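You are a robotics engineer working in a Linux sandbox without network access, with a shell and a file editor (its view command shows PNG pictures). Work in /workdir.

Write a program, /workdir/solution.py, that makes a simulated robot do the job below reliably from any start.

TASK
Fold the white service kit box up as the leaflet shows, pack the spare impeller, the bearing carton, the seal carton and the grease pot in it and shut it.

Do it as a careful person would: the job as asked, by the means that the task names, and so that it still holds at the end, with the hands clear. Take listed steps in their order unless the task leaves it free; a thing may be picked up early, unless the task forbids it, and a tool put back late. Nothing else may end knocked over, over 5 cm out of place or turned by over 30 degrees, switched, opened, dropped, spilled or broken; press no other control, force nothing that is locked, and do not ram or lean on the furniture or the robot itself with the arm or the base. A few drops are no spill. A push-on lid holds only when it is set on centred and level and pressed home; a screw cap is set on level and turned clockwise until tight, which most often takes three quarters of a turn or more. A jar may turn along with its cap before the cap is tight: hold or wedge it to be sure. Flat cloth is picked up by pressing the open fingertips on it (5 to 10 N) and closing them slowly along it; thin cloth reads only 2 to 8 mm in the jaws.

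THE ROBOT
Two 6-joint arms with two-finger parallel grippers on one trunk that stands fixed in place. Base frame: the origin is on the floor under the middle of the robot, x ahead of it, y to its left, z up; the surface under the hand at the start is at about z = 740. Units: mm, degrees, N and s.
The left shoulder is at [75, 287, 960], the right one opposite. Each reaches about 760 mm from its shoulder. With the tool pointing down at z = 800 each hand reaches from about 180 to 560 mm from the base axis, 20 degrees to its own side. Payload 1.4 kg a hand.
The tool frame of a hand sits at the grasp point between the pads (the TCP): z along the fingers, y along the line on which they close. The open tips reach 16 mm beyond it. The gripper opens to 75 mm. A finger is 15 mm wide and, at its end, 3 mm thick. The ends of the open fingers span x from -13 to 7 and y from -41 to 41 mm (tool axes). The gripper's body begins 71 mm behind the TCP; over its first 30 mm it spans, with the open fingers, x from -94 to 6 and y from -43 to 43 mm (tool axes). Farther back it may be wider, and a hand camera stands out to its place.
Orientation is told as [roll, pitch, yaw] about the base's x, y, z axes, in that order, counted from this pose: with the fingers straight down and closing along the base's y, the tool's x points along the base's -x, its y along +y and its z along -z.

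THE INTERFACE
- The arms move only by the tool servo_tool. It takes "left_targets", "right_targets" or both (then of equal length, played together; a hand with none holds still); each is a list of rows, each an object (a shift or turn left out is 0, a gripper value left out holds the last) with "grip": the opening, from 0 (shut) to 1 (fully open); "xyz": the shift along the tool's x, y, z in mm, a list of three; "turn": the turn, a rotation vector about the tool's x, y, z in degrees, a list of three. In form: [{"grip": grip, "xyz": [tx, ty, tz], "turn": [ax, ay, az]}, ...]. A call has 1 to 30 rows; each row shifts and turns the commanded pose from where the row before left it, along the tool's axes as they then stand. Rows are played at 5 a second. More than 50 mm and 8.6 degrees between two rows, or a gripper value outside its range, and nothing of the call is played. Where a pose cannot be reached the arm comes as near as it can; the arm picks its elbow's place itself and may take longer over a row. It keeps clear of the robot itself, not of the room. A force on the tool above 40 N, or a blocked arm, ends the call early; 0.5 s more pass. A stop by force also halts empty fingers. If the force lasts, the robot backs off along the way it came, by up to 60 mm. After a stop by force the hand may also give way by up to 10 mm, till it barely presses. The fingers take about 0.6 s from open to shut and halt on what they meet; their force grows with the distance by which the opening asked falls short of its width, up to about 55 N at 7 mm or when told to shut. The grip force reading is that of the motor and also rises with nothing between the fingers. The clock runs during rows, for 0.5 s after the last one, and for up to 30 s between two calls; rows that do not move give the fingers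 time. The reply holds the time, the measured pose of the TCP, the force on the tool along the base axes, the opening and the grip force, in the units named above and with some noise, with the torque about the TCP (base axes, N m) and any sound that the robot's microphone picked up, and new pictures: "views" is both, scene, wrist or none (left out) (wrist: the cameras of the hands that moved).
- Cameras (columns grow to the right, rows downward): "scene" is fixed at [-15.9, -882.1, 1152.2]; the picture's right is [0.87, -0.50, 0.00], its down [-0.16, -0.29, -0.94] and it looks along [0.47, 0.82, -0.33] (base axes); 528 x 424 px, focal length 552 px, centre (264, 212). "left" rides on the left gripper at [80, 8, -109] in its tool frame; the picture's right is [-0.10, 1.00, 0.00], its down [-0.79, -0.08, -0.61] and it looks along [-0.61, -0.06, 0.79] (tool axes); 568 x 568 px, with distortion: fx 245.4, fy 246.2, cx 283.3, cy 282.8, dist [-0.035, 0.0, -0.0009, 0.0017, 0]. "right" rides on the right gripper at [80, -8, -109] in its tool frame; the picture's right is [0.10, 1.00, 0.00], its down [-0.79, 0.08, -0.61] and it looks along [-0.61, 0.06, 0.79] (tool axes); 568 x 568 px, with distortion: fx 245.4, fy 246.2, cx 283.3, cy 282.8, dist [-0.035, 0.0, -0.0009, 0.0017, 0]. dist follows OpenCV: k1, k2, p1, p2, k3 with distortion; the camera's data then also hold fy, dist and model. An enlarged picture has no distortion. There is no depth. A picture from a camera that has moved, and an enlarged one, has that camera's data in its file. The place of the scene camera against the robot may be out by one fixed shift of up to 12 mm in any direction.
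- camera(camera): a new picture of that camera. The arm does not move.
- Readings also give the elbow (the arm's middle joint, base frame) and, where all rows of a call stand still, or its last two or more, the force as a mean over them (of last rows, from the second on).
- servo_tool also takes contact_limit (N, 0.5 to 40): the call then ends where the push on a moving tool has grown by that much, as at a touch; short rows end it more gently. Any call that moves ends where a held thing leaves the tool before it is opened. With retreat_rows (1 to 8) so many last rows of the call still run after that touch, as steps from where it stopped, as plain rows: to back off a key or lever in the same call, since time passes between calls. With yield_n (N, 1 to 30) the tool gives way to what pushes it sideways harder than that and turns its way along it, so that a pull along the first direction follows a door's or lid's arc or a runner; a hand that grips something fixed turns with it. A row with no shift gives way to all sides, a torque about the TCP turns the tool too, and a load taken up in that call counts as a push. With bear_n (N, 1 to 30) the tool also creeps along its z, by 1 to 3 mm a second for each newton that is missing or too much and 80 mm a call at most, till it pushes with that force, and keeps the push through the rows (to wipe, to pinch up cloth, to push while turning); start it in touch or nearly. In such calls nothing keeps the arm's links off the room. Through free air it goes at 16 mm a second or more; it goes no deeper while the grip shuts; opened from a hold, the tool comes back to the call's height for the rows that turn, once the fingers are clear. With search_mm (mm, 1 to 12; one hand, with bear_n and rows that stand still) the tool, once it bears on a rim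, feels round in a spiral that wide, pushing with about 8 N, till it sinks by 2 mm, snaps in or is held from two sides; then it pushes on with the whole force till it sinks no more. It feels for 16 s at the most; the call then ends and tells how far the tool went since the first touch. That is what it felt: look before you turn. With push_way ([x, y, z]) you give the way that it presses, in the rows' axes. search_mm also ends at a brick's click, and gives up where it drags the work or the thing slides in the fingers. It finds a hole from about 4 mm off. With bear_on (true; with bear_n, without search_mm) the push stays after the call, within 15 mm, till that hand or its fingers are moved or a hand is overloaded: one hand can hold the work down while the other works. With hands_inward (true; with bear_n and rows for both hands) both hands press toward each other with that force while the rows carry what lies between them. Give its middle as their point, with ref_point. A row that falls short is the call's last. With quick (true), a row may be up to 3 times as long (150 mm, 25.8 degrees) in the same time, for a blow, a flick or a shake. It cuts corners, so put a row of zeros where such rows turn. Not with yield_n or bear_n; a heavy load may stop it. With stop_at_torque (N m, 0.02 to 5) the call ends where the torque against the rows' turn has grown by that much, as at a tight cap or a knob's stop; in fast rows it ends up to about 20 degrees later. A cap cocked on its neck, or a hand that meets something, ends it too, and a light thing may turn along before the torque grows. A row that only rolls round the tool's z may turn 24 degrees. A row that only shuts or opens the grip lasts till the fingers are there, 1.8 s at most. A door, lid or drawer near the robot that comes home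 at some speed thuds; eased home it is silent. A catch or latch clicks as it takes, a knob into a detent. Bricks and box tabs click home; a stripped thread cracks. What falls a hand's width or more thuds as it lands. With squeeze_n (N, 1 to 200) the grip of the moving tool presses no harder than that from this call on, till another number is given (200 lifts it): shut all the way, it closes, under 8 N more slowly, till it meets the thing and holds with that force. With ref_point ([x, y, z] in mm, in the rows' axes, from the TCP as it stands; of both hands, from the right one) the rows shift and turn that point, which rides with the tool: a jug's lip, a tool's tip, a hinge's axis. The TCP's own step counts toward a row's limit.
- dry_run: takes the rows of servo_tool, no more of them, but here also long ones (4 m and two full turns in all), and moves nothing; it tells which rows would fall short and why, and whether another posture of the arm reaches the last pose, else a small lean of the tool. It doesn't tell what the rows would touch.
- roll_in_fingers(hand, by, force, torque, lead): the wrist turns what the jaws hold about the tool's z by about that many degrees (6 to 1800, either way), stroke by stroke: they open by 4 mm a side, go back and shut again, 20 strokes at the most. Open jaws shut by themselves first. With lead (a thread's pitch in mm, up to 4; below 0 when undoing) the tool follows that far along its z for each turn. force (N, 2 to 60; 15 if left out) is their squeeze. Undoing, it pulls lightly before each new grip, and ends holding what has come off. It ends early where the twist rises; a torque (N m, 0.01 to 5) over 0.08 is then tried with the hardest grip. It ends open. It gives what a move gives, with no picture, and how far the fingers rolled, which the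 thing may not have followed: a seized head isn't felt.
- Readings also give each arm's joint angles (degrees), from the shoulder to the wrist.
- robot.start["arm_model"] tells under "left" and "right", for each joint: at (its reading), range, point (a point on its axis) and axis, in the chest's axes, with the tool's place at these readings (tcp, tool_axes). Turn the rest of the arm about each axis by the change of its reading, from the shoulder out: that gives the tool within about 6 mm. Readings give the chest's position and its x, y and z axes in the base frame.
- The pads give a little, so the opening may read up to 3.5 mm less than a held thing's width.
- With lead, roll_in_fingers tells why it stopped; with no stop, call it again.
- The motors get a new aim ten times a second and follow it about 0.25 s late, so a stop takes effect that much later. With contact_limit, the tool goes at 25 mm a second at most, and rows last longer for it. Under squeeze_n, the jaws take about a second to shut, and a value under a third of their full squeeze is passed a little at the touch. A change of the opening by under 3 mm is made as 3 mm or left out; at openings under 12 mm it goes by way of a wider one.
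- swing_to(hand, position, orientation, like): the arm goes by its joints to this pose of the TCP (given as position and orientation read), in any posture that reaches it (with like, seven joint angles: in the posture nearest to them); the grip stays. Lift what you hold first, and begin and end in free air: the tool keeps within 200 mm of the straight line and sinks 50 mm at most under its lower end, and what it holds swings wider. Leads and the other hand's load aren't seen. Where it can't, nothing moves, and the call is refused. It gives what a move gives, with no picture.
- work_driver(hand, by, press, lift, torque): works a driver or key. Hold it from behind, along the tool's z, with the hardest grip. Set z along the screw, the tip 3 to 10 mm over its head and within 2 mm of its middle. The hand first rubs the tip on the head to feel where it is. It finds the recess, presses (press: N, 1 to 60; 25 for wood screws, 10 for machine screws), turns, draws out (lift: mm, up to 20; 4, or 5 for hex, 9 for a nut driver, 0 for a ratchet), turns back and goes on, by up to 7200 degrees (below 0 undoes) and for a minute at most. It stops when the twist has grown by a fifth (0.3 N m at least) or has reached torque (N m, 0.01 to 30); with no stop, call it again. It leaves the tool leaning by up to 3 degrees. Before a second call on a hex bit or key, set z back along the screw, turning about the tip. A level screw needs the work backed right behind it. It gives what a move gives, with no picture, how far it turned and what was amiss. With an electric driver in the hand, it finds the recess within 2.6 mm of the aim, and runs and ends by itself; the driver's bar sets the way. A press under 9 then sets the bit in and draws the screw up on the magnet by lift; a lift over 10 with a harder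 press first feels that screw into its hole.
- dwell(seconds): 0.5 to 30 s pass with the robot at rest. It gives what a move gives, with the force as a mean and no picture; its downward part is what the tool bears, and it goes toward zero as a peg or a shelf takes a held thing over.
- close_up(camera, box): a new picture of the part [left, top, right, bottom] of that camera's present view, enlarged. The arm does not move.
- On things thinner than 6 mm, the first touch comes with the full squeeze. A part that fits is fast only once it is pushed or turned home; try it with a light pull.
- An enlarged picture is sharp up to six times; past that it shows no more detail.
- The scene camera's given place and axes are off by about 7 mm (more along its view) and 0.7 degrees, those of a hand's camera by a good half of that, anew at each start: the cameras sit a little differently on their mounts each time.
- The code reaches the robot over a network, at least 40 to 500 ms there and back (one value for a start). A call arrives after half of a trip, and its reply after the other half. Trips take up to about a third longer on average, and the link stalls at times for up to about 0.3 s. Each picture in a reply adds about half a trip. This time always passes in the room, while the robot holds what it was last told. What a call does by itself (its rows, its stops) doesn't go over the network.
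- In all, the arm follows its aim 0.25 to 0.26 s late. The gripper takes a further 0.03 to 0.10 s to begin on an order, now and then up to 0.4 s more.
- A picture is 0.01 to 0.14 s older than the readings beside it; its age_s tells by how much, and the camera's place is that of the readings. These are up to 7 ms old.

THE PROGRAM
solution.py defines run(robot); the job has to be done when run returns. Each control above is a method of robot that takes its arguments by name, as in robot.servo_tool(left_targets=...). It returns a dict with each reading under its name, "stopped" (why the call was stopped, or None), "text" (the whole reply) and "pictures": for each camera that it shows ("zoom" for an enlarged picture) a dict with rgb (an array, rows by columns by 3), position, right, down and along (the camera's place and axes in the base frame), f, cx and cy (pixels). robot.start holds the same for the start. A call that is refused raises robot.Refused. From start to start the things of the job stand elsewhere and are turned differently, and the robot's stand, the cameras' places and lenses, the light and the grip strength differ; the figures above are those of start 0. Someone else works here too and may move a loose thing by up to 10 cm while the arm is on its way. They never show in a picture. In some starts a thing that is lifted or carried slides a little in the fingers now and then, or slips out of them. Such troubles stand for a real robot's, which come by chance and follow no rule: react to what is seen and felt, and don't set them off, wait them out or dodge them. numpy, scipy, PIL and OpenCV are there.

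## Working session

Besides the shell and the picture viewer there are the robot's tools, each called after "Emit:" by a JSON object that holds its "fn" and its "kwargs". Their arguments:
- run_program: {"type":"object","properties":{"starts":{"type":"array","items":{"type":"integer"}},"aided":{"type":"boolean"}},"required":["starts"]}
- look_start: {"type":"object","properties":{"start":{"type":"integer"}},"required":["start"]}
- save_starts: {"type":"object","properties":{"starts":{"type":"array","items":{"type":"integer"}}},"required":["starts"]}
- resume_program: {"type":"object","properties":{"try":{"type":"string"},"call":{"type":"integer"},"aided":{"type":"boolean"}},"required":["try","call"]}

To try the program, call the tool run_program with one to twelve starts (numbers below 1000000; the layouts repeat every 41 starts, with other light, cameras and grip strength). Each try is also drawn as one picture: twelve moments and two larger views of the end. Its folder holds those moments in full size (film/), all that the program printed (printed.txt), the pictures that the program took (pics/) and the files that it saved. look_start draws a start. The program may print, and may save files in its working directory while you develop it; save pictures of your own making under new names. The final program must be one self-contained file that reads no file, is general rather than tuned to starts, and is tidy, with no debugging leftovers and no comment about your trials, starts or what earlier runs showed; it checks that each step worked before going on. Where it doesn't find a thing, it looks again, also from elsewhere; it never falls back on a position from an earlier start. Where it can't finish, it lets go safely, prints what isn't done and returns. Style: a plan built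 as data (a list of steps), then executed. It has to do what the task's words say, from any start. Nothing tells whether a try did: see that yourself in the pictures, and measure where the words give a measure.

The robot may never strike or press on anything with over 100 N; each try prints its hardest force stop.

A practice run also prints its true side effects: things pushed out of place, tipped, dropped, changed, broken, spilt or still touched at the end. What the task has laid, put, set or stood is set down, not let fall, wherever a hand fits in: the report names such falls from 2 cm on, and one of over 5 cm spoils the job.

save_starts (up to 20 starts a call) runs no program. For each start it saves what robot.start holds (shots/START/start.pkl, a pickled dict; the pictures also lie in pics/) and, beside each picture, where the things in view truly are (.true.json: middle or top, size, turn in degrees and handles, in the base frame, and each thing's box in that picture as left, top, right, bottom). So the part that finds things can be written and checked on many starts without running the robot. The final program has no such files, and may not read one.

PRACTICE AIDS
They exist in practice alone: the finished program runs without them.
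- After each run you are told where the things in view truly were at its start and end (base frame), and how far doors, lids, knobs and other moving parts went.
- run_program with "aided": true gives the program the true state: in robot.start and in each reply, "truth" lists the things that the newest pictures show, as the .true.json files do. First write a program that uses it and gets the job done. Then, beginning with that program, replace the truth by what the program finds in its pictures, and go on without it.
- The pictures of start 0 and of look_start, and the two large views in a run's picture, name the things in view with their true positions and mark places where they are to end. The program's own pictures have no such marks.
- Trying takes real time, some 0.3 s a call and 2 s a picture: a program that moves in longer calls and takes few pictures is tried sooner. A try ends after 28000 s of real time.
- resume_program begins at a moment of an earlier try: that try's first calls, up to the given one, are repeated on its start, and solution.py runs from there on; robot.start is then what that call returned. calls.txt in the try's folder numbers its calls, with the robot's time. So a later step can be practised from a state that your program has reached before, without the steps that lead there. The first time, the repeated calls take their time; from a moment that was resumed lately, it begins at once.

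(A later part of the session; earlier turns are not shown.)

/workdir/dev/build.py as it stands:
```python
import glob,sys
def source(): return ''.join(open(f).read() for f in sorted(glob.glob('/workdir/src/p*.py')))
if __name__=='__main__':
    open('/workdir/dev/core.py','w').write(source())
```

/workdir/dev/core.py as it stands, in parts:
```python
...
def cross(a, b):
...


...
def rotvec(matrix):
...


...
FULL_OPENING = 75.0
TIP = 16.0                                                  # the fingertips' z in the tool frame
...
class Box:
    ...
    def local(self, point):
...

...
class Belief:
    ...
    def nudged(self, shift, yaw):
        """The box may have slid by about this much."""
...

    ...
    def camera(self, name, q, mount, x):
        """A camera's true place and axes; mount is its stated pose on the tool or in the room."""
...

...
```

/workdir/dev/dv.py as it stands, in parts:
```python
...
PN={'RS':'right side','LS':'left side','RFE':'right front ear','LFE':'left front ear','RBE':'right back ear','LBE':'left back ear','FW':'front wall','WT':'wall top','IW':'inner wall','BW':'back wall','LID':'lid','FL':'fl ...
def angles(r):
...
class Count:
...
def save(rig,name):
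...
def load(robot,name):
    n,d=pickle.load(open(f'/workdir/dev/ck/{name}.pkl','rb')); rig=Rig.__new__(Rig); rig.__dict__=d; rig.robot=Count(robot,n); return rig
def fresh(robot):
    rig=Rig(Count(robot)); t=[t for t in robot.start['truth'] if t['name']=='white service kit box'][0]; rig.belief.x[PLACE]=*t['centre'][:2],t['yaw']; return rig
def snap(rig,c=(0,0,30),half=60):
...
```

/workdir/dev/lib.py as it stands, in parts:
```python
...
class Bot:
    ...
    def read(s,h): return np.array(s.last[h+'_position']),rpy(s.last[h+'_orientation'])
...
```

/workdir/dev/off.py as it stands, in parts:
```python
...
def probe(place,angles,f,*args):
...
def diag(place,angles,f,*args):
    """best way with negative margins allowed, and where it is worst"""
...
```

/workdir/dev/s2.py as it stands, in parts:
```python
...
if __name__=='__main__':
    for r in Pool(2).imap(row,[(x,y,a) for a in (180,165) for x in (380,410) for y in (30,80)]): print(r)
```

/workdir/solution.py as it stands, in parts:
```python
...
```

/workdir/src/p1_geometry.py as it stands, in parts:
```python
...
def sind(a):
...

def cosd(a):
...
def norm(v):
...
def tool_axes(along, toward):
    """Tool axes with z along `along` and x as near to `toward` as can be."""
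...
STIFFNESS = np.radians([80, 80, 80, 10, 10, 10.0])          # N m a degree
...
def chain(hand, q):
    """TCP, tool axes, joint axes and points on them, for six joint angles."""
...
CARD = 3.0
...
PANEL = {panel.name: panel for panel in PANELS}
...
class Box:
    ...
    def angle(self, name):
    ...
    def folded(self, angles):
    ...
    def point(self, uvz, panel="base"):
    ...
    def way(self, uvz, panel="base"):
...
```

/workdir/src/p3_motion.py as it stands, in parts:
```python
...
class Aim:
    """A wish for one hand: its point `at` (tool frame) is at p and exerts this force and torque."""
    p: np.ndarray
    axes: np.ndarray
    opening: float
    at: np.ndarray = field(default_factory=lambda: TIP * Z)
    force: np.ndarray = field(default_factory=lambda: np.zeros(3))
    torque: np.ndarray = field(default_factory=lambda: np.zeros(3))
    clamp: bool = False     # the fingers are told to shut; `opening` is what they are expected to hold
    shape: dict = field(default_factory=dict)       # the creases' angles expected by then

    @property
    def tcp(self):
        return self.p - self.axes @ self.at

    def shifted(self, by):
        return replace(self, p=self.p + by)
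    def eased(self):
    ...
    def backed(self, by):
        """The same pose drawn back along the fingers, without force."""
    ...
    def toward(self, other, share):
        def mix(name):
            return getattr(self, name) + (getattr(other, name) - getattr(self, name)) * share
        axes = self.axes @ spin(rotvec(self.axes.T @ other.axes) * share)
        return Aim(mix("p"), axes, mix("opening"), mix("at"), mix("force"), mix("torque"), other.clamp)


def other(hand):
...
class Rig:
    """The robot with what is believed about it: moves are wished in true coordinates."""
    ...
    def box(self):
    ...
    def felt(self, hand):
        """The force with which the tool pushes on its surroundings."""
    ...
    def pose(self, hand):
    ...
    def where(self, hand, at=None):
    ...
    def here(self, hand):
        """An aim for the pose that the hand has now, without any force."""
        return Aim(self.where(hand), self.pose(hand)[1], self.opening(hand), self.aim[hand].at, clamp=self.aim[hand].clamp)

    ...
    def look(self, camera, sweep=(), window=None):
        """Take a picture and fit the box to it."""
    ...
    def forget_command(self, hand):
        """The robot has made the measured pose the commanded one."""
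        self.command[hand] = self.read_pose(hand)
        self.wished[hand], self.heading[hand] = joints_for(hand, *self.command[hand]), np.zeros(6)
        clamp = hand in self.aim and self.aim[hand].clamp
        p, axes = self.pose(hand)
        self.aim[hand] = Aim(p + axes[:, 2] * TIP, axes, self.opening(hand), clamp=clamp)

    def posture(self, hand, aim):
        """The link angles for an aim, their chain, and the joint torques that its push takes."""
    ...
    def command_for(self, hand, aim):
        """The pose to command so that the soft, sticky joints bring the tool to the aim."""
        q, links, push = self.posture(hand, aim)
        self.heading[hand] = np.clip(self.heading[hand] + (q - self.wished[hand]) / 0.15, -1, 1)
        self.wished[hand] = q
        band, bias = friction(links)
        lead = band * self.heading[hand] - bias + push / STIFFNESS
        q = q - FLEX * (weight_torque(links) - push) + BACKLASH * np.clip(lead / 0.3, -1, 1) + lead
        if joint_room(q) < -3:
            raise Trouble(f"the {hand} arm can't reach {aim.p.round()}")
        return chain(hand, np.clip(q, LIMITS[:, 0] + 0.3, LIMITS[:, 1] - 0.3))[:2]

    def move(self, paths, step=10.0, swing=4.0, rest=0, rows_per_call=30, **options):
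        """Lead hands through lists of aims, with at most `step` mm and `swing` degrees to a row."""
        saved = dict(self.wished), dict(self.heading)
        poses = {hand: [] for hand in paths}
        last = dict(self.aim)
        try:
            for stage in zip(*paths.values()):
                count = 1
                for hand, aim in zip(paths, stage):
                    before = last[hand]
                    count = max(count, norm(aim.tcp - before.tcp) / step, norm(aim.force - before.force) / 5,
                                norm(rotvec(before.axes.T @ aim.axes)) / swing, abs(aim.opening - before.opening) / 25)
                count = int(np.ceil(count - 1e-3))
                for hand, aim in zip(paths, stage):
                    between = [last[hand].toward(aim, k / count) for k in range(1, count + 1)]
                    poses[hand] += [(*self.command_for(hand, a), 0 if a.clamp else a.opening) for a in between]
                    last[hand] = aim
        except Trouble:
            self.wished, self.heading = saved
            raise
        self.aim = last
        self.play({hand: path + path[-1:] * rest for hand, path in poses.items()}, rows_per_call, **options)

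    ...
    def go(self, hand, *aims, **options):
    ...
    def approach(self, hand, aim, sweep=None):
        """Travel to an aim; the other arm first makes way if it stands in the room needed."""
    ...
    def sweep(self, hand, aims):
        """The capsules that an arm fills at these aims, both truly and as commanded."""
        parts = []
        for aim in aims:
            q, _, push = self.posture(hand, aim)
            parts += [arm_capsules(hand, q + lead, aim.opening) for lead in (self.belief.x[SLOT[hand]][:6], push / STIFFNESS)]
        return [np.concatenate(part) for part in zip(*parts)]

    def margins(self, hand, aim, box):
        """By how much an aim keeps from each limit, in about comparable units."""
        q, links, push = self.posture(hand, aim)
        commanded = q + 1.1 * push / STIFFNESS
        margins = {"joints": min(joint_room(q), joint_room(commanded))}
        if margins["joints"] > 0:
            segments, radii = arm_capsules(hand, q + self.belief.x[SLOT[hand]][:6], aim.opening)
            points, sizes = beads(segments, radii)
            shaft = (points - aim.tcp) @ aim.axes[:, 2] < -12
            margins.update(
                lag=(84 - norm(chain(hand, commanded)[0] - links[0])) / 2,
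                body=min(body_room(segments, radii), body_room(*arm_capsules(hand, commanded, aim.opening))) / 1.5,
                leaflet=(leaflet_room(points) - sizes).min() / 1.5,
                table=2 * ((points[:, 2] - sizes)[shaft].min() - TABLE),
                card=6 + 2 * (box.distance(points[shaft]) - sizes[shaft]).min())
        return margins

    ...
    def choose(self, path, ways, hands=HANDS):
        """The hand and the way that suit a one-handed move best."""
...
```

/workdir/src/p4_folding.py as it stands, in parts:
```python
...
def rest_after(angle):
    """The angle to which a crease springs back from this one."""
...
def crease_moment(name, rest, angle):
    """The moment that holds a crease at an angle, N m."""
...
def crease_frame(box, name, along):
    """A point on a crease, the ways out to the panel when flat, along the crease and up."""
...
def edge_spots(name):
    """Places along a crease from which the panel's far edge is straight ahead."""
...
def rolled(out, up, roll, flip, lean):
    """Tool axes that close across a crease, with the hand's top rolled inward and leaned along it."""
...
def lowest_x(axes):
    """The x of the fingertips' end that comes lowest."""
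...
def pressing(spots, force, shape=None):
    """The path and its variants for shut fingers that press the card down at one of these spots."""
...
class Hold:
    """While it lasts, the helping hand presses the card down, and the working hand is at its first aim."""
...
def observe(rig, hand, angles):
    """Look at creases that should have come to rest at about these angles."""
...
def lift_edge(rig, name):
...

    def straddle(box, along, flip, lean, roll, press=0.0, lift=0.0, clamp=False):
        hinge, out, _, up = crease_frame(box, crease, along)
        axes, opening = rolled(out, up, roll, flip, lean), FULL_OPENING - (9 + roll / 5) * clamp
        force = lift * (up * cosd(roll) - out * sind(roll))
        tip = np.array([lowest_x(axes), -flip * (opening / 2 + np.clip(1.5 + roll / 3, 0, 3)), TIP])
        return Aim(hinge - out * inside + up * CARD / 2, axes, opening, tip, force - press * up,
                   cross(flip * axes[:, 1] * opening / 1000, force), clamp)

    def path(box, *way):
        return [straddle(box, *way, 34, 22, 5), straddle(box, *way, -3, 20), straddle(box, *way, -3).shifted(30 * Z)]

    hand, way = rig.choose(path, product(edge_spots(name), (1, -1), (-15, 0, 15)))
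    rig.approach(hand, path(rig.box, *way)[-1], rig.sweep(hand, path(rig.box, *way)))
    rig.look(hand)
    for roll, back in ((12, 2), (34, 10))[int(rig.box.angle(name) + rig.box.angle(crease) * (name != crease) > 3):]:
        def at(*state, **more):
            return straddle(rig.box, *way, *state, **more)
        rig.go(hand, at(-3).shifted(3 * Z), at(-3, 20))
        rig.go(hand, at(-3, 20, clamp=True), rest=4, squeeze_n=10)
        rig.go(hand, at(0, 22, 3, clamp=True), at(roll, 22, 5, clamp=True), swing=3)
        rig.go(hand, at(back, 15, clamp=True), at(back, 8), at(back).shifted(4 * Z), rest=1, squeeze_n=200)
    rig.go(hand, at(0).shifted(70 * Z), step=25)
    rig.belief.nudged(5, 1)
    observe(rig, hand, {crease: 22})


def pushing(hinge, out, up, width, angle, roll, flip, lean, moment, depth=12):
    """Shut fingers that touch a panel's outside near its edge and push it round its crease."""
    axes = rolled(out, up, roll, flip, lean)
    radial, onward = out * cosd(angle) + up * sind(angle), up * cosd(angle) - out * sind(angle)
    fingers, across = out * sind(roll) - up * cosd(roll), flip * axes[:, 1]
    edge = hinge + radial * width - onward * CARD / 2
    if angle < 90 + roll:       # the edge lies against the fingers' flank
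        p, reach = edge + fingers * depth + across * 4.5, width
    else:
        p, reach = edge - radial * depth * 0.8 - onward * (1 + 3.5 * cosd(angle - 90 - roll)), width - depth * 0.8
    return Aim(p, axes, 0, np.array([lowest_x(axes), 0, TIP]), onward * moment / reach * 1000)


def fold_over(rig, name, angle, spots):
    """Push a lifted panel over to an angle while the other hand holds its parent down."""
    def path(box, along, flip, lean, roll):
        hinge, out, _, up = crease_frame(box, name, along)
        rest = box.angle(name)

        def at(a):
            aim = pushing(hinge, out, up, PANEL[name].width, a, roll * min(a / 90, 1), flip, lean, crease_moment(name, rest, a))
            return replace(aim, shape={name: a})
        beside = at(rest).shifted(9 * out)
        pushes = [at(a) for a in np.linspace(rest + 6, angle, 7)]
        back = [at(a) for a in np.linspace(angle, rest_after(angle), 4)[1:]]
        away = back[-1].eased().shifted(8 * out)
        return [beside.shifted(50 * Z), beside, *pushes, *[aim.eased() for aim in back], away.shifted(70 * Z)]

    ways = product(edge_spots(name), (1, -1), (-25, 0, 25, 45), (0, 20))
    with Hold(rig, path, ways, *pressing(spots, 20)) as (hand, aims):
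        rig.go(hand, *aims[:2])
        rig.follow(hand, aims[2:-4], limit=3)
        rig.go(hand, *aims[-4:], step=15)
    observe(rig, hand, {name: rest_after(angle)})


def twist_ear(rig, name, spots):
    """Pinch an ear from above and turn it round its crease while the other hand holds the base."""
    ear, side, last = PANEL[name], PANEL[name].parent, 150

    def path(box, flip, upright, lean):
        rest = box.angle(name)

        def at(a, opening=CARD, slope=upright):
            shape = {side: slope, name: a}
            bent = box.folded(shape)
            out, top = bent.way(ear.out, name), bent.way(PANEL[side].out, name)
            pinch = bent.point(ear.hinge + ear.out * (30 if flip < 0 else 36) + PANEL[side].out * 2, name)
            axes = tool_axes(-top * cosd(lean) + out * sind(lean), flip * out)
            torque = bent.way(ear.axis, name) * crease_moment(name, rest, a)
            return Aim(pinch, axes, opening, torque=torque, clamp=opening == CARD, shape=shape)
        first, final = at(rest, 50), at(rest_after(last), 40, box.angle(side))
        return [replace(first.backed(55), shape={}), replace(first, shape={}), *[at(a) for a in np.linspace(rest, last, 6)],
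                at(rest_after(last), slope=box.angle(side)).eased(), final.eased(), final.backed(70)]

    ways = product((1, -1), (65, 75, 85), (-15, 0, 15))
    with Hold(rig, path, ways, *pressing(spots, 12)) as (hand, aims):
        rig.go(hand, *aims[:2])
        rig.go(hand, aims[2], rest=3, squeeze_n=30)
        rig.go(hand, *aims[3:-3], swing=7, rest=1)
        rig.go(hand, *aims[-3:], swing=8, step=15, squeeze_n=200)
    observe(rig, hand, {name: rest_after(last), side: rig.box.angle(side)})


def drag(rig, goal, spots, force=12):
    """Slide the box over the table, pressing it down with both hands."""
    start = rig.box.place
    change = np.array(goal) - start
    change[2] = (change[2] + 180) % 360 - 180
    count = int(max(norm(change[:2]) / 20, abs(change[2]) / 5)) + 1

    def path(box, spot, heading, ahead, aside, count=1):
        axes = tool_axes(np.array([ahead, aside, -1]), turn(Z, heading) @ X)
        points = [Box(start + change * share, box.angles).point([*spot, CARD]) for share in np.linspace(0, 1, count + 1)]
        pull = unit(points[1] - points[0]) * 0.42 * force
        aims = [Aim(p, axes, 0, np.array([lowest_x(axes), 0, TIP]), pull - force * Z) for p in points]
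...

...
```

Emit:
{"fn": "resume_program", "kwargs": {"try": "019_start0", "call": 25, "aided": true}}

```text
start 0: the program ran to its end; ended at 143 s after 41 calls; force stops 0; side effects: none; picture: runs/025_start0/film.png
truly, at the start (base frame, mm): white service kit box middle [428.0, 18.0, 741.0], turned -175.0 degrees; spare impeller middle [639.0, 179.0, 749.0], turned 109.0 degrees; white service kit box inside top [428.0, 16.0, 743.0], turned -175.0 degrees; bearing carton middle [424.0, 270.0, 748.0], turned -92.0 degrees; seal carton middle [508.0, -498.0, 749.0], turned -111.0 degrees; grease pot middle [302.0, -366.0, 749.0], turned -155.0 degrees; white service kit box right lid wing middle [334.0, -213.0, 741.0], turned to 0.0 degrees (shut 90.0, open 0.0); white service kit box lid middle [446.0, -201.0, 741.0], turned to 0.0 degrees (shut 90.0, open 0.0); white service kit box lid flap middle [454.0, -303.0, 741.0], turned to 0.0 degrees (shut 90.0, open 0.0); white service kit box right back ear middle [315.0, -104.0, 741.0], turned to 0.0 degrees (shut 90.0, open 0.0); white service kit box right front ear middle [297.0, 120.0, 741.0], turned to -0.0 degrees (shut 90.0, open 0.0); white service kit box back wall middle [437.0, -94.0, 741.0], turned to -0.0 degrees (shut 90.0, open 0.0); white service kit box right side middle [306.0, 8.0, 741.0], turned to 0.0 degrees (shut 90.0, open 0.0); white service kit box left lid wing middle [557.0, -195.0, 741.0], turned to 0.0 degrees (shut 90.0, open 0.0); white service kit box front wall middle [419.0, 130.0, 741.0], turned to -0.0 degrees (shut 90.0, open 0.0); white service kit box wall top middle [416.0, 158.0, 741.0], turned to -0.0 degrees (shut 90.0, open 0.0)
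truly, at the end (base frame, mm): white service kit box middle [384.0, 49.0, 741.0], turned 170.0 degrees; spare impeller middle [639.0, 179.0, 749.0], turned 109.0 degrees; white service kit box inside top [384.0, 47.0, 743.0], turned 170.0 degrees; bearing carton middle [424.0, 270.0, 748.0], turned -92.0 degrees; seal carton middle [508.0, -498.0, 749.0], turned -111.0 degrees; grease pot middle [302.0, -366.0, 749.0], turned -155.0 degrees; white service kit box front wall middle [404.0, 159.0, 742.0], turned to 0.0 degrees (shut 90.0, open 0.0); white service kit box left side middle [505.0, 27.0, 742.0], turned to 0.1 degrees (shut 90.0, open 0.0); white service kit box wall top middle [409.0, 188.0, 742.0], turned to 0.5 degrees (shut 90.0, open 0.0); white service kit box left front ear middle [524.0, 138.0, 742.0], turned to 0.0 degrees (shut 90.0, open 0.0); white service kit box back wall middle [365.0, -62.0, 741.0], turned to -0.0 degrees (shut 90.0, open 0.0); white service kit box inner wall middle [414.0, 216.0, 742.0], turned to -0.0 degrees (shut 90.0, open 0.0); white service kit box right side middle [264.0, 70.0, 742.0], turned to 0.0 degrees (shut 90.0, open 0.0); white service kit box left back ear middle [485.0, -83.0, 742.0], turned to 0.0 degrees (shut 90.0, open 0.0); white service kit box right front ear middle [284.0, 181.0, 742.0], turned to 0.0 degrees (shut 90.0, open 0.0); white service kit box right back ear middle [245.0, -40.0, 742.0], turned to 0.0 degrees (shut 90.0, open 0.0)
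truly, parts that move: white service kit box right lid wing turns from 90 (shut) to 0 (open) degrees: 0 at the start, 0 to 0.2 on the way, 0.2 at the end; white service kit box lid turns from 90 (shut) to 0 (open) degrees: 0 at the start, 0 to 0.1 on the way, 0.1 at the end; white service kit box lid flap turns from 90 (shut) to 0 (open) degrees: 0 at the start, 0 to 0.2 on the way, 0.2 at the end; white service kit box right back ear turns from 90 (shut) to 0 (open) degrees: 0 at the start, 0 to 0 on the way, 0 at the end; white service kit box right front ear turns from 90 (shut) to 0 (open) degrees: -0 at the start, -0 to 0.1 on the way, 0 at the end; white service kit box back wall turns from 90 (shut) to 0 (open) degrees: -0 at the start, -0.1 to -0 on the way, -0 at the end; white service kit box right side turns from 90 (shut) to 0 (open) degrees: 0 at the start, 0 to 0 on the way, 0 at the end; white service kit box left lid wing turns from 90 (shut) to 0 (open) degrees: 0 at the start, 0 to 0.2 on the way, 0.2 at the end
[ 410.4   24.8 -192.5] box=(411,22,742,168,0)
[ 385.    51.2 -190.4] box=(385,48,742,170,0)
CK drag0 025_start0 call 41 t 84.3
ODD 53 stopped in row 3 (left hand): the arm was blocked (hand on something outside); the commanded pose is now the measured one []
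last ok 31 161.85555912809536 [ 0.5 10.2  5.7 11.5 10.7 -2.8] [ -1.1  -2.1 -33.7] then 34
ODD 65 stopped in row 7 (left hand): the arm was blocked (hand on something outside); the commanded pose is now the measured one []
last ok 28 119.21704261687934 [ 0.1  9.4  5.2  3.6  2.7 -0.9] [  0.3  -0.7 -31.8] then 31
```

```bash
cd /workdir
cd dev; python3 - <<'EOF'
from dv import *
class R: start=0; Refused=0
rig=load(R,'cal0'); B=rig.box
for d,phi in ((18,38),(45,32)):
    a=straddle(B,'right side',-50,d,phi,56,-1,-25,press=25 if d==18 else 28,lift=6 if d==18 else 2); print(rig.posture('left',a)[2]/STIFFNESS)
EOF
cd ..; python3 - <<'EOF'
p='/workdir/src/p3_motion.py'; s=open(p).read()
s=s.replace("lag=(84 - norm(chain(hand, commanded)[0] - links[0])) / 2,","load=40 * (1 - abs(push) / MOST_TORQUE).min(),")
s=s.replace("        q, links, push = self.posture(hand, aim)\n        commanded","        q, _, push = self.posture(hand, aim)\n        commanded")
open(p,'w').write(s)
p='/workdir/src/p1_geometry.py'; s=open(p).read()
s=s.replace("FLEX = ","MOST_TORQUE = np.array([12, 12, 12, 3.3, 3.3, 3.3])         # N m, before an arm counts as blocked\nFLEX = ",1)
open(p,'w').write(s)
p='/workdir/src/p4_folding.py'; s=open(p).read()
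s=s.replace("straddle(box, *way, 34, 22, 5), straddle(box, *way, -3, 20), straddle(box, *way, -3).shifted(30 * Z)","straddle(box, *way, 31, 19, 5), straddle(box, *way, -3, 19), straddle(box, *way, -3).shifted(25 * Z)")
s=s.replace("((12, 2), (34, 10))","((12, 2), (31, 9))").replace("at(-3, 20)","at(-3, 19)").replace("at(-3, 20, clamp=True), rest=4, squeeze_n=10","at(-3, 19, clamp=True), rest=4, squeeze_n=9").replace("at(0, 22, 3, clamp=True), at(roll, 22, 5, clamp=True)","at(0, 20, 3, clamp=True), at(roll, 19, 5, clamp=True)")
a=s.index("def twist_ear"); b=s.index("def drag")
s=s[:a]+'''def twist_ear(rig, name, spots):
    """Pinch an ear from above and turn it round its crease while the other hand holds the base."""
    ear, side, last = PANEL[name], PANEL[name].parent, 145

    def path(box, flip, upright, lean, ahead):
        rest = box.angle(name)

        def at(a, opening=CARD):
            shape = {side: upright, name: a}
            bent = box.folded(shape)
            out, top = bent.way(ear.out, name), bent.way(PANEL[side].out, name)
            pinch = bent.point(ear.hinge + ear.out * (32 if flip < 0 else 36) + PANEL[side].out * 2, name)
            axes = tool_axes(-top * cosd(lean) + out * sind(lean), flip * out)
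            torque = bent.way(ear.axis, name) * crease_moment(name, rest, a) * (opening == CARD)
            return Aim(pinch, axes, opening, torque=torque, clamp=opening == CARD, shape=shape)
        first, final = replace(at(rest + ahead, 70), shape={}), at(rest_after(last), 30)
        return [first.backed(45), first, *[at(a) for a in np.linspace(rest + ahead, last, 6)],
                at(rest_after(last)).eased(), final, final.backed(45)]

    ways = product((1, -1), (70, 85), (-20, 0, 20), (0, 25))
    with Hold(rig, path, ways, *pressing(spots, 12)) as (hand, aims):
        rig.go(hand, *aims[:2])
        rig.go(hand, aims[2], rest=3, squeeze_n=30)
        rig.go(hand, *aims[3:-3], swing=7, rest=1)
        rig.go(hand, *aims[-3:], swing=8, step=15, squeeze_n=200)
    observe(rig, hand, {name: rest_after(last), side: rig.box.angle(side)})


'''+s[b:]
s=s.replace("pressing(spots, 20)","pressing(spots, 17)")
open(p,'w').write(s)
EOF
python3 dev/build.py; cd dev; sed -i 's/for a in (180,165) for x in (380,410) for y in (30,80)/for a in (180,165,150) for x in (370,400) for y in (30,90,150)/' s2.py; OMP_NUM_THREADS=1 python3 s2.py
```

```text
[-0.9  5.8  2.1 -9.1 10.3 -2.4]
[-0.3  8.2  3.6 -6.8 10.7 -2.1]
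(370, 30, 180) l5bod l13loa l21loa r12bod r17loa r24loa X r19gap r4bod r12Hlo r12Hlo l15car r15joi l16car r16car 21s
(370, 90, 180) l5bod l15loa l22loa r12bod r16loa r23loa X l16Hlo r4bod r15Hlo r15Hlo l15car r13car l16car X 22s
(370, 150, 180) l5bod l16loa l23loa r13bod r15loa r21loa X l13Hlo r4bod r18Hlo r18Hlo l15car X l16car X 25s
(400, 30, 180) l15bod l9lea l19loa r18loa r16loa r23loa r15bod l6lea r11Hlo r11Hlo r11Hlo l15car r15car l16car r12joi 24s
(400, 90, 180) l15bod l9lea l20loa r18loa r14loa r22loa r15bod l6lea r12gap r13lea r14Hlo l15car r13car l16car X 18s
(400, 150, 180) l15loa l10lea l21loa r18loa r13loa r20loa r15bod l6lea r12gap r13lea r17Hlo l15car r3joi l16car X 19s
(370, 30, 165) r8bod r12loa l19loa X r22loa r22loa l7joi r21Hlo X r14Hlo r14Hlo l15car X l16car r10car 9s
(370, 90, 165) l3bod l13loa l20loa X r21loa r20loa l9bod r23Hlo X r17gap r17Hbo l15car X l16car r10car 9s
(370, 150, 165) l10bod l15loa l21loa X r19loa r19loa l9bod r16joi X r17gap r17Hlo l15car X l16car X 15s
(400, 30, 165) l17bod r11loa l17loa r11bod r20loa r22loa l18Hlo r20Hlo X r13Hlo r13Hlo l15car r4gap l16car r14joi 11s
(400, 90, 165) l20loa l9lea l18loa r11bod r19loa r21loa l15Hlo r20Hlo X r16Hlo r16Hlo l15car X l16car X 15s
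(400, 150, 165) l18loa l12loa l19loa r9joi r17loa r18bod l12Hlo l4lea X r17Hlo r17Hlo l15car X l16car X 18s
(370, 30, 150) l18joi r14loa l17loa X r23loa r11bod l17bod r20Hlo X r9gap r12car l15car X l5gap r10car 12s
(370, 90, 150) l17loa r12loa l18loa X r21loa r7bod l16Hlo r22Hlo X r9gap r12car l15car X l9joi r6joi 19s
(370, 150, 150) l15loa l15loa l19loa X r19loa r3bod l14Hlo r24Hlo X r9bod r12car l15car X l16car X 22s
(400, 30, 150) l15joi r12loa l15loa X r23loa r14loa l17Hlo r20Hlo X r15Hlo r12car l15car X X r7joi 13s
(400, 90, 150) l18joi r10loa l16loa X r21loa r14loa l15Hlo r21Hlo X r18Hlo r12car l15car X l10lea r0joi 15s
(400, 150, 150) l18loa l13loa l17loa X r21loa r15joi l12Hlo r22Hlo X r20Hlo r12car l15car X l10lea X 21s
```

```bash
cd /workdir && cat >> dev/dv.py <<'EOF'
def cmp(rig,tag=''):
    """belief against truth, with a fresh scene picture for the truth"""
    rig.robot.camera(camera='scene'); a=angles(rig.robot.last); B=rig.box; old=rig.robot.shown; o=[]
    for k,v in sorted(a.items()):
        if k=='box': o.append('d(%.0f,%.0f,%.1f)'%(B.place[0]-v[0],B.place[1]-v[1],(B.place[2]-v[3]+180)%360-180)+f'@{v[0]},{v[1]},{v[3]}'+(f' tilt{v[4]}' if v[4] else '')); continue
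        b=B.angle(PN[k])
        if abs(v-old.get(k,0))>1.5 or abs(b-v)>5: o.append(f'{k}={v:.0f}/{b:.0f}'); old[k]=v
    print(f't{rig.reply["time"]:.0f}',tag,*o)
def do(rig,f,*a,**k):
    f(rig,*a,**k); cmp(rig,f.__name__+' '+(a[0] if a and isinstance(a[0],str) else ''))
BASE=[(u,v) for u in (-35,0,35) for v in (-55,55)]
LID=[(u,v) for u in (-30,30) for v in (170,200)]
EARH=[(0,v) for v in (-120,-50,50,120)]
DRAG=[[(u,v) for u in (-50,0,50) for v in (-120,-50)],[(u,v) for u in (-50,0,50) for v in (160,220)]]
EOF
cat > dev/e15.py <<'EOF'
import sys; sys.path.insert(0,'/workdir/dev')
from dv import *
def run(robot):
    rig=load(robot,'drag0')
    do(rig,drag,(398,35,180),DRAG)
    for n in ('right side','left side'):
        do(rig,lift_edge,n); do(rig,fold_over,n,134,BASE)
    save(rig,'sides')
    for n in ('right front ear','left front ear','right back ear','left back ear'): do(rig,twist_ear,n,EARH)
    save(rig,'ears')
EOF
cp dev/e15.py solution.py
```

```text
(no output)
```

Emit:
{"fn": "resume_program", "kwargs": {"try": "025_start0", "call": 41, "aided": true}}

```text
start 0: the program crashed; ended at 190 s after 49 calls; force stops 1, the hardest at 40 N; side effects: sk box left side is still touched; picture: runs/026_start0/film.png
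truly, at the start (base frame, mm): white service kit box middle [428.0, 18.0, 741.0], turned -175.0 degrees; spare impeller middle [639.0, 179.0, 749.0], turned 109.0 degrees; white service kit box inside top [428.0, 16.0, 743.0], turned -175.0 degrees; bearing carton middle [424.0, 270.0, 748.0], turned -92.0 degrees; seal carton middle [508.0, -498.0, 749.0], turned -111.0 degrees; grease pot middle [302.0, -366.0, 749.0], turned -155.0 degrees; white service kit box right lid wing middle [334.0, -213.0, 741.0], turned to 0.0 degrees (shut 90.0, open 0.0); white service kit box lid middle [446.0, -201.0, 741.0], turned to 0.0 degrees (shut 90.0, open 0.0); white service kit box lid flap middle [454.0, -303.0, 741.0], turned to 0.0 degrees (shut 90.0, open 0.0); white service kit box right back ear middle [315.0, -104.0, 741.0], turned to 0.0 degrees (shut 90.0, open 0.0); white service kit box right front ear middle [297.0, 120.0, 741.0], turned to -0.0 degrees (shut 90.0, open 0.0); white service kit box back wall middle [437.0, -94.0, 741.0], turned to -0.0 degrees (shut 90.0, open 0.0); white service kit box right side middle [306.0, 8.0, 741.0], turned to 0.0 degrees (shut 90.0, open 0.0); white service kit box left lid wing middle [557.0, -195.0, 741.0], turned to 0.0 degrees (shut 90.0, open 0.0); white service kit box front wall middle [419.0, 130.0, 741.0], turned to -0.0 degrees (shut 90.0, open 0.0); white service kit box wall top middle [416.0, 158.0, 741.0], turned to -0.0 degrees (shut 90.0, open 0.0)
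truly, at the end (base frame, mm): white service kit box middle [419.0, 41.0, 742.0], turned 168.0 degrees; white service kit box inside top [418.0, 40.0, 743.0], turned 168.0 degrees; bearing carton middle [424.0, 271.0, 748.0], turned -92.0 degrees; seal carton middle [508.0, -498.0, 749.0], turned -111.0 degrees; grease pot middle [302.0, -366.0, 749.0], turned -155.0 degrees; white service kit box left side middle [538.0, 16.0, 742.0], turned to 0.0 degrees (shut 90.0, open 0.0); white service kit box left front ear middle [561.0, 126.0, 742.0], turned to 1.3 degrees (shut 90.0, open 0.0); white service kit box front wall middle [442.0, 151.0, 742.0], turned to 0.0 degrees (shut 90.0, open 0.0); white service kit box wall top middle [448.0, 179.0, 742.0], turned to 0.4 degrees (shut 90.0, open 0.0); white service kit box inner wall middle [454.0, 207.0, 742.0], turned to -0.0 degrees (shut 90.0, open 0.0); white service kit box left back ear middle [515.0, -93.0, 742.0], turned to 0.1 degrees (shut 90.0, open 0.0); white service kit box back wall middle [395.0, -68.0, 742.0], turned to 0.0 degrees (shut 90.0, open 0.0); white service kit box right side middle [300.0, 67.0, 748.0], turned to 14.0 degrees (shut 90.0, open 0.0); white service kit box right front ear middle [323.0, 177.0, 748.0], turned to 0.2 degrees (shut 90.0, open 0.0); white service kit box lid flap middle [351.0, -273.0, 742.0], turned to 0.3 degrees (shut 90.0, open 0.0); white service kit box right back ear middle [277.0, -43.0, 748.0], turned to 0.2 degrees (shut 90.0, open 0.0)
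truly, parts that move: white service kit box right lid wing turns from 90 (shut) to 0 (open) degrees: 0 at the start, 0 to 0.3 on the way, 0.2 at the end; white service kit box lid turns from 90 (shut) to 0 (open) degrees: 0 at the start, -0.1 to 0.1 on the way, -0.1 at the end; white service kit box lid flap turns from 90 (shut) to 0 (open) degrees: 0 at the start, 0 to 0.3 on the way, 0.3 at the end; white service kit box right back ear turns from 90 (shut) to 0 (open) degrees: 0 at the start, 0 to 0.2 on the way, 0.2 at the end; white service kit box right front ear turns from 90 (shut) to 0 (open) degrees: -0 at the start, -0 to 0.2 on the way, 0.2 at the end; white service kit box back wall turns from 90 (shut) to 0 (open) degrees: -0 at the start, -0.1 to 0.1 on the way, 0 at the end; white service kit box right side turns from 90 (shut) to 0 (open) degrees: 0 at the start, 0 to 19.7 on the way, 14 at the end; white service kit box left lid wing turns from 90 (shut) to 0 (open) degrees: 0 at the start, 0 to 0.2 on the way, 0.2 at the end
t103 drag  d(-1,2,-0.5)@395,39,174
t133 lift_edge right side RS=12/17 d(-1,1,-0.7)@384,40,173
t171 fold_over right side RS=14/14 d(-1,1,-0.4)@384,40,173
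ODD 90 stopped in row 4 (left hand): the force on the tool passed its limit at 40 N (the readings are from after the stop); the commanded pose is now the measured one []
Traceback (most recent call last):
  File "solution.py", line 7, in run
    do(rig,lift_edge,n); do(rig,fold_over,n,134,BASE)
    ~~^^^^^^^^^^^^^^^^^
  File "/workdir/dev/dv.py", line 121, in do
    f(rig,*a,**k); cmp(rig,f.__name__+' '+(a[0] if a and isinstance(a[0],str) else ''))
    ~^^^^^^^^^^^^
  File "/workdir/dev/core.py", line 1056, in lift_edge
    rig.go(hand, at(-3).shifted(3 * Z), at(-3, 19))
    ~~~~~~^^^^^^^^^^^^^^^^^^^^^^^^^^^^^^^^^^^^^^^^^
  File "/workdir/dev/core.py", line 790, in go
    self.move({hand: list(aims)}, **options)
    ~~~~~~~~~^^^^^^^^^^^^^^^^^^^^^^^^^^^^^^^
  File "/workdir/dev/core.py", line 760, in move
    self.play({hand: path + path[-1:] * rest for hand, path in poses.items()}, rows_per_call, **options)
    ~~~~~~~~~^^^^^^^^^^^^^^^^^^^^^^^^^^^^^^^^^^^^^^^^^^^^^^^^^^^^^^^^^^^^^^^^^^^^^^^^^^^^^^^^^^^^^^^^^^^
  File "/workdir/dev/core.py", line 787, in play
    raise Trouble(self.reply["stopped"] or "a move fell short")
core.Trouble: stopped in row 4 (left hand): the force on the tool passed its limit at 40 N (the readings are from after the stop); the commanded pose is now the measured one
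```

```bash
cd /workdir && tail -52 runs/026_start0/calls.txt | cut -c1-110 | awk 'NR%1==0' | head -60; ls runs/026_start0/fit
```

```text
39 84.6 s camera
40 85.0 s camera
41 85.4 s close_up
42 91.4 s servo_tool
43 95.7 s servo_tool
44 100.7 s servo_tool
45 102.6 s servo_tool
46 102.8 s camera
47 103.2 s camera
48 103.6 s camera
49 109.7 s servo_tool
50 113.1 s servo_tool
51 113.3 s camera
52 115.6 s servo_tool
53 117.3 s servo_tool
54 119.5 s servo_tool
55 121.9 s servo_tool
56 123.8 s servo_tool
57 125.5 s servo_tool
58 128.9 s servo_tool
59 131.8 s servo_tool
60 133.1 s servo_tool
61 133.3 s camera
62 134.0 s camera
63 140.1 s servo_tool
64 146.4 s servo_tool
65 146.6 s camera
66 151.0 s servo_tool
67 153.8 s servo_tool
68 154.0 s camera
69 156.1 s servo_tool
70 157.2 s servo_tool
71 158.3 s servo_tool
72 159.4 s servo_tool
73 160.5 s servo_tool
74 161.7 s servo_tool
75 162.8 s servo_tool
76 163.9 s servo_tool
77 164.8 s servo_tool
78 165.7 s servo_tool
79 168.6 s servo_tool
80 171.1 s servo_tool
81 171.3 s camera
82 172.0 s camera
83 176.1 s servo_tool
84 180.2 s servo_tool
85 180.4 s camera
86 182.8 s servo_tool
87 184.5 s servo_tool
88 186.2 s servo_tool
89 188.5 s servo_tool
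90 190.0 s servo_tool
001_left.jpg
002_right.jpg
003_right.jpg
004_right.jpg
005_left.jpg
006_left.jpg
007_left.jpg
008_left.jpg
```

View /workdir/runs/026_start0/film.png

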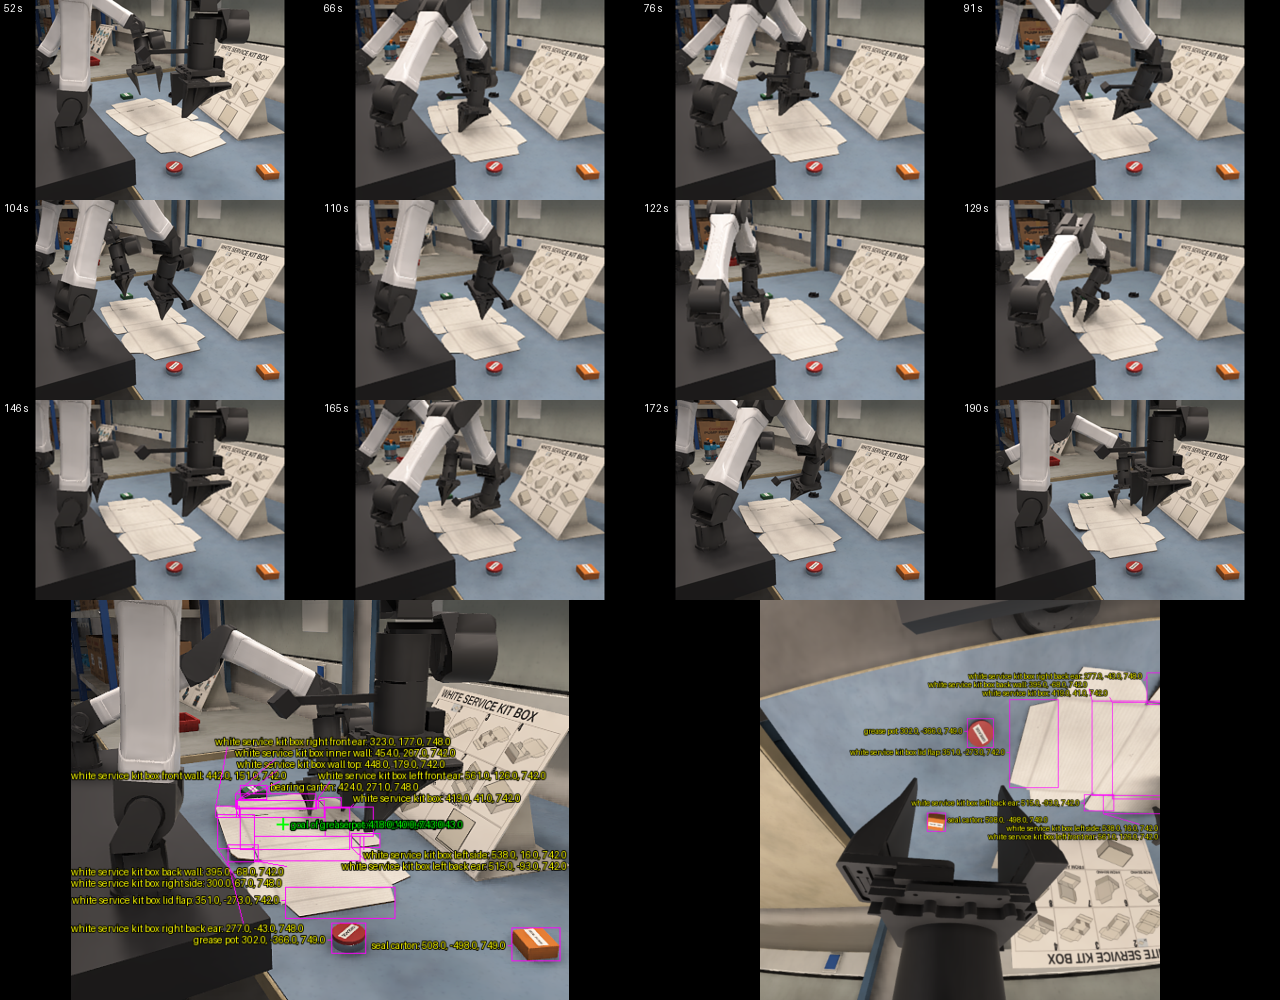

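```bash
cd /workdir && cat >> dev/dv.py <<'EOF'
_play=Rig.play; LAST={}
def play(self,poses,rows_per_call,**o):
    try: _play(self,poses,rows_per_call,**o)
    finally:
        if isinstance(self.robot,Count):
            B=self.box; s=f'{self.robot.n} {sys._getframe(3 if sys._getframe(2).f_code.co_name=="go" else 2).f_code.co_name[:9]}'
            for h in poses:
                a=self.aim[h]; p,R=self.pose(h); f=lambda v:','.join(f'{c:.0f}' for c in v)
                s+=f' {h[0]}@{f(B.local(self.where(h)))} e{f(B.axes.T@(self.where(h)-a.p))} r{f(B.axes.T@rotvec(R@a.axes.T))} F{f(B.axes.T@self.felt(h))} w{self.opening(h):.0f}/{self.reply[h+"_finger_force"]:.0f}'
            for k,v in angles(self.robot.last).items():
                if k=='box':
                    if k not in LAST or max(abs(np.subtract(v,LAST[k])))>1.5: s+=f' box{f(v)}'; LAST[k]=v
                elif abs(v-LAST.get(k,0))>1.2: s+=f' {k}={v:.0f}'; LAST[k]=v
            open('log.txt','a').write(s.replace('-0,','0,').replace('-0 ','0 ')+'\n')
Rig.play=play
_cp=Rig.choose_pair; _ch=Rig.choose
def cp(self,*a): r=_cp(self,*a); open('log.txt','a').write(f'  pair {r}\n'.replace('np.float64','')); return r
def ch(self,*a): r=_ch(self,*a); open('log.txt','a').write(f'  choose {r}\n'.replace('np.float64','')); return r
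Rig.choose_pair=cp; Rig.choose=ch
EOF
python3 - <<'EOF'
p='/workdir/src/p4_folding.py'; s=open(p).read()
a=s.index("    def straddle(box"); b=s.index("def pushing(")
s=s[:a]+'''    def straddle(box, along, flip, lean, roll, press=0.0, lift=0.0, squeeze=False):
        hinge, out, _, up = crease_frame(box, crease, along)
        axes, opening = rolled(out, up, roll, flip, lean), FULL_OPENING - (9 + roll / 5) * squeeze
        force = lift * (up * cosd(roll) - out * sind(roll))
        tip = np.array([lowest_x(axes), -flip * (opening / 2 + np.clip(1.5 + roll / 3, 0, 3)), TIP])
        return Aim(hinge - out * inside + up * CARD / 2, axes, opening, tip, force - press * up,
                   cross(flip * axes[:, 1] * opening / 1000, force), (8 + roll / 5) * squeeze)

    def path(box, *way):
        return [straddle(box, *way, 31, 22, 5), straddle(box, *way, -3, 22), straddle(box, *way, -3).shifted(25 * Z)]

    def at(*state, **more):
        return straddle(rig.box, *way, *state, **more)

    hand, way = rig.choose(path, product(edge_spots(name), (1, -1), (0,)))
    rig.approach(hand, at(-3).shifted(25 * Z), rig.sweep(hand, path(rig.box, *way)))
    rig.look(hand)
    for roll in (12, 21, 32):
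        rig.go(hand, at(-3).shifted(3 * Z), at(-3, 22))
        rig.go(hand, at(-3, 22, squeeze=True), rest=2, squeeze_n=11)
        rig.go(hand, at(0, 24, 3, True), at(roll, 23, 5, True), swing=4)
        rig.go(hand, at(roll / 4, 15, 0, True), at(roll / 4, 8), at(roll / 4).shifted(4 * Z), rest=1)
    rig.go(hand, at(0).shifted(70 * Z), step=25, squeeze_n=200)
    rig.belief.nudged(5, 1)
    observe(rig, hand, {crease: 22})


'''+s[b:]
s=s.replace("torque=torque, clamp=opening == CARD","torque=torque, bite=9 * (opening == CARD)")
open(p,'w').write(s)
p='/workdir/src/p3_motion.py'; s=open(p).read()
s=s.replace("    clamp: bool = False     # the fingers are told to shut; `opening` is what they are expected to hold","    bite: float = 0.0       # the fingers are told to close this much farther than `opening`")
s=s.replace('mix("torque"), other.clamp)','mix("torque"), mix("bite"))')
s=s.replace("self.aim[hand].at, clamp=self.aim[hand].clamp)","self.aim[hand].at, bite=self.aim[hand].bite)")
s=s.replace("        clamp = hand in self.aim and self.aim[hand].clamp\n","        bite = self.aim[hand].bite if hand in self.aim else 0\n").replace("self.opening(hand), clamp=clamp)","self.opening(hand), bite=bite)")
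s=s.replace("0 if a.clamp else a.opening)","max(a.opening - a.bite, 0))")
open(p,'w').write(s)
p='/workdir/dev/dv.py'; s=open(p).read()
s=s.replace("rig.robot=Count(robot,n); return rig","rig.robot=Count(robot,n)\n    for a in rig.aim.values(): a.__dict__.setdefault('shape',{})\n    return rig")
open(p,'w').write(s)
EOF
grep -n clamp src/*.py; python3 dev/build.py; cat > dev/e15.py <<'EOF'
import sys; sys.path.insert(0,'/workdir/dev')
from dv import *
def run(robot):
    rig=load(robot,'drag0')
    do(rig,drag,(400,20,184),DRAG); save(rig,'canon')
    for n in ('right side','left side','right wing','left wing','flap','inner wall'):
        try: do(rig,lift_edge,n)
        except Trouble as t: print(n,t)
EOF
cp dev/e15.py solution.py
```

```text
(no output)
```

Emit:
{"fn": "resume_program", "kwargs": {"try": "025_start0", "call": 41, "aided": true}}

```text
start 0: the program ran to its end; ended at 156 s after 32 calls; force stops 1, the hardest at 40 N; side effects: sk box is still touched; picture: runs/027_start0/film.png
truly, at the start (base frame, mm): white service kit box middle [428.0, 18.0, 741.0], turned -175.0 degrees; spare impeller middle [639.0, 179.0, 749.0], turned 109.0 degrees; white service kit box inside top [428.0, 16.0, 743.0], turned -175.0 degrees; bearing carton middle [424.0, 270.0, 748.0], turned -92.0 degrees; seal carton middle [508.0, -498.0, 749.0], turned -111.0 degrees; grease pot middle [302.0, -366.0, 749.0], turned -155.0 degrees; white service kit box right lid wing middle [334.0, -213.0, 741.0], turned to 0.0 degrees (shut 90.0, open 0.0); white service kit box lid middle [446.0, -201.0, 741.0], turned to 0.0 degrees (shut 90.0, open 0.0); white service kit box lid flap middle [454.0, -303.0, 741.0], turned to 0.0 degrees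 (shut 90.0, open 0.0); white service kit box right back ear middle [315.0, -104.0, 741.0], turned to 0.0 degrees (shut 90.0, open 0.0); white service kit box right front ear middle [297.0, 120.0, 741.0], turned to -0.0 degrees (shut 90.0, open 0.0); white service kit box back wall middle [437.0, -94.0, 741.0], turned to -0.0 degrees (shut 90.0, open 0.0); white service kit box right side middle [306.0, 8.0, 741.0], turned to 0.0 degrees (shut 90.0, open 0.0); white service kit box left lid wing middle [557.0, -195.0, 741.0], turned to 0.0 degrees (shut 90.0, open 0.0); white service kit box front wall middle [419.0, 130.0, 741.0], turned to -0.0 degrees (shut 90.0, open 0.0); white service kit box wall top middle [416.0, 158.0, 741.0], turned to -0.0 degrees (shut 90.0, open 0.0)
truly, at the end (base frame, mm): white service kit box middle [391.0, 14.0, 741.0], turned -180.0 degrees; white service kit box inside top [391.0, 12.0, 743.0], turned -180.0 degrees; bearing carton middle [424.0, 270.0, 748.0], turned -92.0 degrees; seal carton middle [508.0, -498.0, 749.0], turned -111.0 degrees; grease pot middle [302.0, -366.0, 749.0], turned -155.0 degrees; white service kit box left side middle [513.0, 14.0, 744.0], turned to 6.0 degrees (shut 90.0, open 0.0); white service kit box left back ear middle [513.0, -98.0, 744.0], turned to 0.1 degrees (shut 90.0, open 0.0); white service kit box back wall middle [391.0, -99.0, 742.0], turned to 0.1 degrees (shut 90.0, open 0.0); white service kit box left front ear middle [512.0, 126.0, 744.0], turned to 0.0 degrees (shut 90.0, open 0.0); white service kit box left lid wing middle [503.0, -209.0, 742.0], turned to 0.2 degrees (shut 90.0, open 0.0); white service kit box front wall middle [390.0, 126.0, 742.0], turned to 0.5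 degrees (shut 90.0, open 0.0); white service kit box lid middle [391.0, -206.0, 742.0], turned to -0.1 degrees (shut 90.0, open 0.0); white service kit box wall top middle [390.0, 155.0, 742.0], turned to 0.4 degrees (shut 90.0, open 0.0); white service kit box right side middle [268.0, 13.0, 742.0], turned to 0.2 degrees (shut 90.0, open 0.0); white service kit box right back ear middle [269.0, -98.0, 742.0], turned to 0.1 degrees (shut 90.0, open 0.0); white service kit box inner wall middle [390.0, 183.0, 742.0], turned to -0.0 degrees (shut 90.0, open 0.0)
truly, parts that move: white service kit box right lid wing turns from 90 (shut) to 0 (open) degrees: 0 at the start, 0 to 0.3 on the way, 0.3 at the end; white service kit box lid turns from 90 (shut) to 0 (open) degrees: 0 at the start, -0.2 to 0.1 on the way, -0.1 at the end; white service kit box lid flap turns from 90 (shut) to 0 (open) degrees: 0 at the start, 0 to 0.2 on the way, 0.2 at the end; white service kit box right back ear turns from 90 (shut) to 0 (open) degrees: 0 at the start, 0 to 0.1 on the way, 0.1 at the end; white service kit box right front ear turns from 90 (shut) to 0 (open) degrees: -0 at the start, -0 to 0.2 on the way, 0.2 at the end; white service kit box back wall turns from 90 (shut) to 0 (open) degrees: -0 at the start, -0.1 to 0.2 on the way, 0.1 at the end; white service kit box right side turns from 90 (shut) to 0 (open) degrees: 0 at the start, 0 to 0.2 on the way, 0.2 at the end; white service kit box left lid wing turns from 90 (shut) to 0 (open) degrees: 0 at the start, 0 to 0.3 on the way, 0.2 at the end
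t103 drag  d(0,3,-0.7)@397,17,-179
CK canon 027_start0 call 48 t 103.3
ODD 53 stopped in row 2 (right hand): the force on the tool passed its limit at 40 N (the readings are from after the stop); the commanded pose is now the measured one []
right side stopped in row 2 (right hand): the force on the tool passed its limit at 40 N (the readings are from after the stop); the commanded pose is now the measured one
ODD 68 stopped in row 9 (right hand): the arm was blocked (hand on something outside); the commanded pose is now the measured one []
left side stopped in row 9 (right hand): the arm was blocked (hand on something outside); the commanded pose is now the measured one
right wing no free way for the right arm
left wing no free way for the right arm
flap no free way for the right arm
inner wall no free way for the right arm
```

```bash
cd /workdir && cat > dev/lg <<'EOF'
#!/bin/bash
# usage: lg [run prefix] ; prints log without travel lines
d=$(ls -d /workdir/runs/${1:-0}* | tail -1); grep -v " travel " $d/log.txt
EOF
chmod +x dev/lg; dev/lg | cut -d' ' -f1,3-
```

```text
 pair ('left', ((50, -120), 90, -0.2, -0.4), ((0, 220), 270, 0.1, 0))
44 l@56,-77,2 e-2,-1,-1 r1,1,0 F1,5,-7 w0/42 r@-61,244,3 e14,3,0 r1,-3,0 F-7,0,-16 w0/38 box397,17,742,-179,0
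45 l@54,-75,65 e-2,2,4 r1,1,-1 F0,-1,0 w0/42 r@-61,239,64 e0,-6,1 r-1,0,1 F0,0,1 w0/38
 choose ('right', ((-49.79999999999804), 1, 0))
52 r@84,50,3 e5,1,0 r0,-1,0 F1,-1,-29 w75/0
53 r@121,49,1 e0,0,0 r0,0,0 F0,1,-5 w72/1
 choose ('right', ((49.799999999998064), 1, 0))
58 r@-79,50,5 e0,0,2 r0,0,0 F-8,-2,-27 w74/0
59 r@-83,50,3 e-5,0,0 r-1,1,0 F1,-1,-19 w61/0
60 r@-81,50,2 e-3,1,-1 r-1,1,0 F2,0,-15 w57/9 LS=17
61 r@-79,54,7 e-1,5,0 r0,0,0 F0,0,1 w75/0 LS=4
62 r@-86,45,3 e-8,-5,0 r-2,1,0 F0,-1,-26 w75/0
63 r@-85,45,3 e-7,-5,0 r-2,1,0 F2,0,-19 w61/0
64 r@-81,47,0 e-2,-3,-3 r-1,1,0 F3,2,-14 w51/0 box393,15,741,-180,0 LS=6
65 r@-80,52,6 e-2,2,-1 r0,0,0 F1,1,1 w75/0
66 r@-85,47,2 e-7,-3,-1 r-1,1,0 F0,0,-24 w75/0
67 r@-85,46,3 e-6,-3,0 r-2,1,0 F0,0,-18 w60/0
68 r@-103,50,15 e0,0,0 r0,0,0 F-1,-2,-5 w46/0 box390,13,741,-180,0
 choose ('right', ((12.069999999998714), 1, 0))
 choose ('right', ((43.66999999999863), -1, 0))
 choose ('right', ((45.059999999997885), -1, 0))
 choose ('left', ((-18.159999999999243), 1, 0))
```

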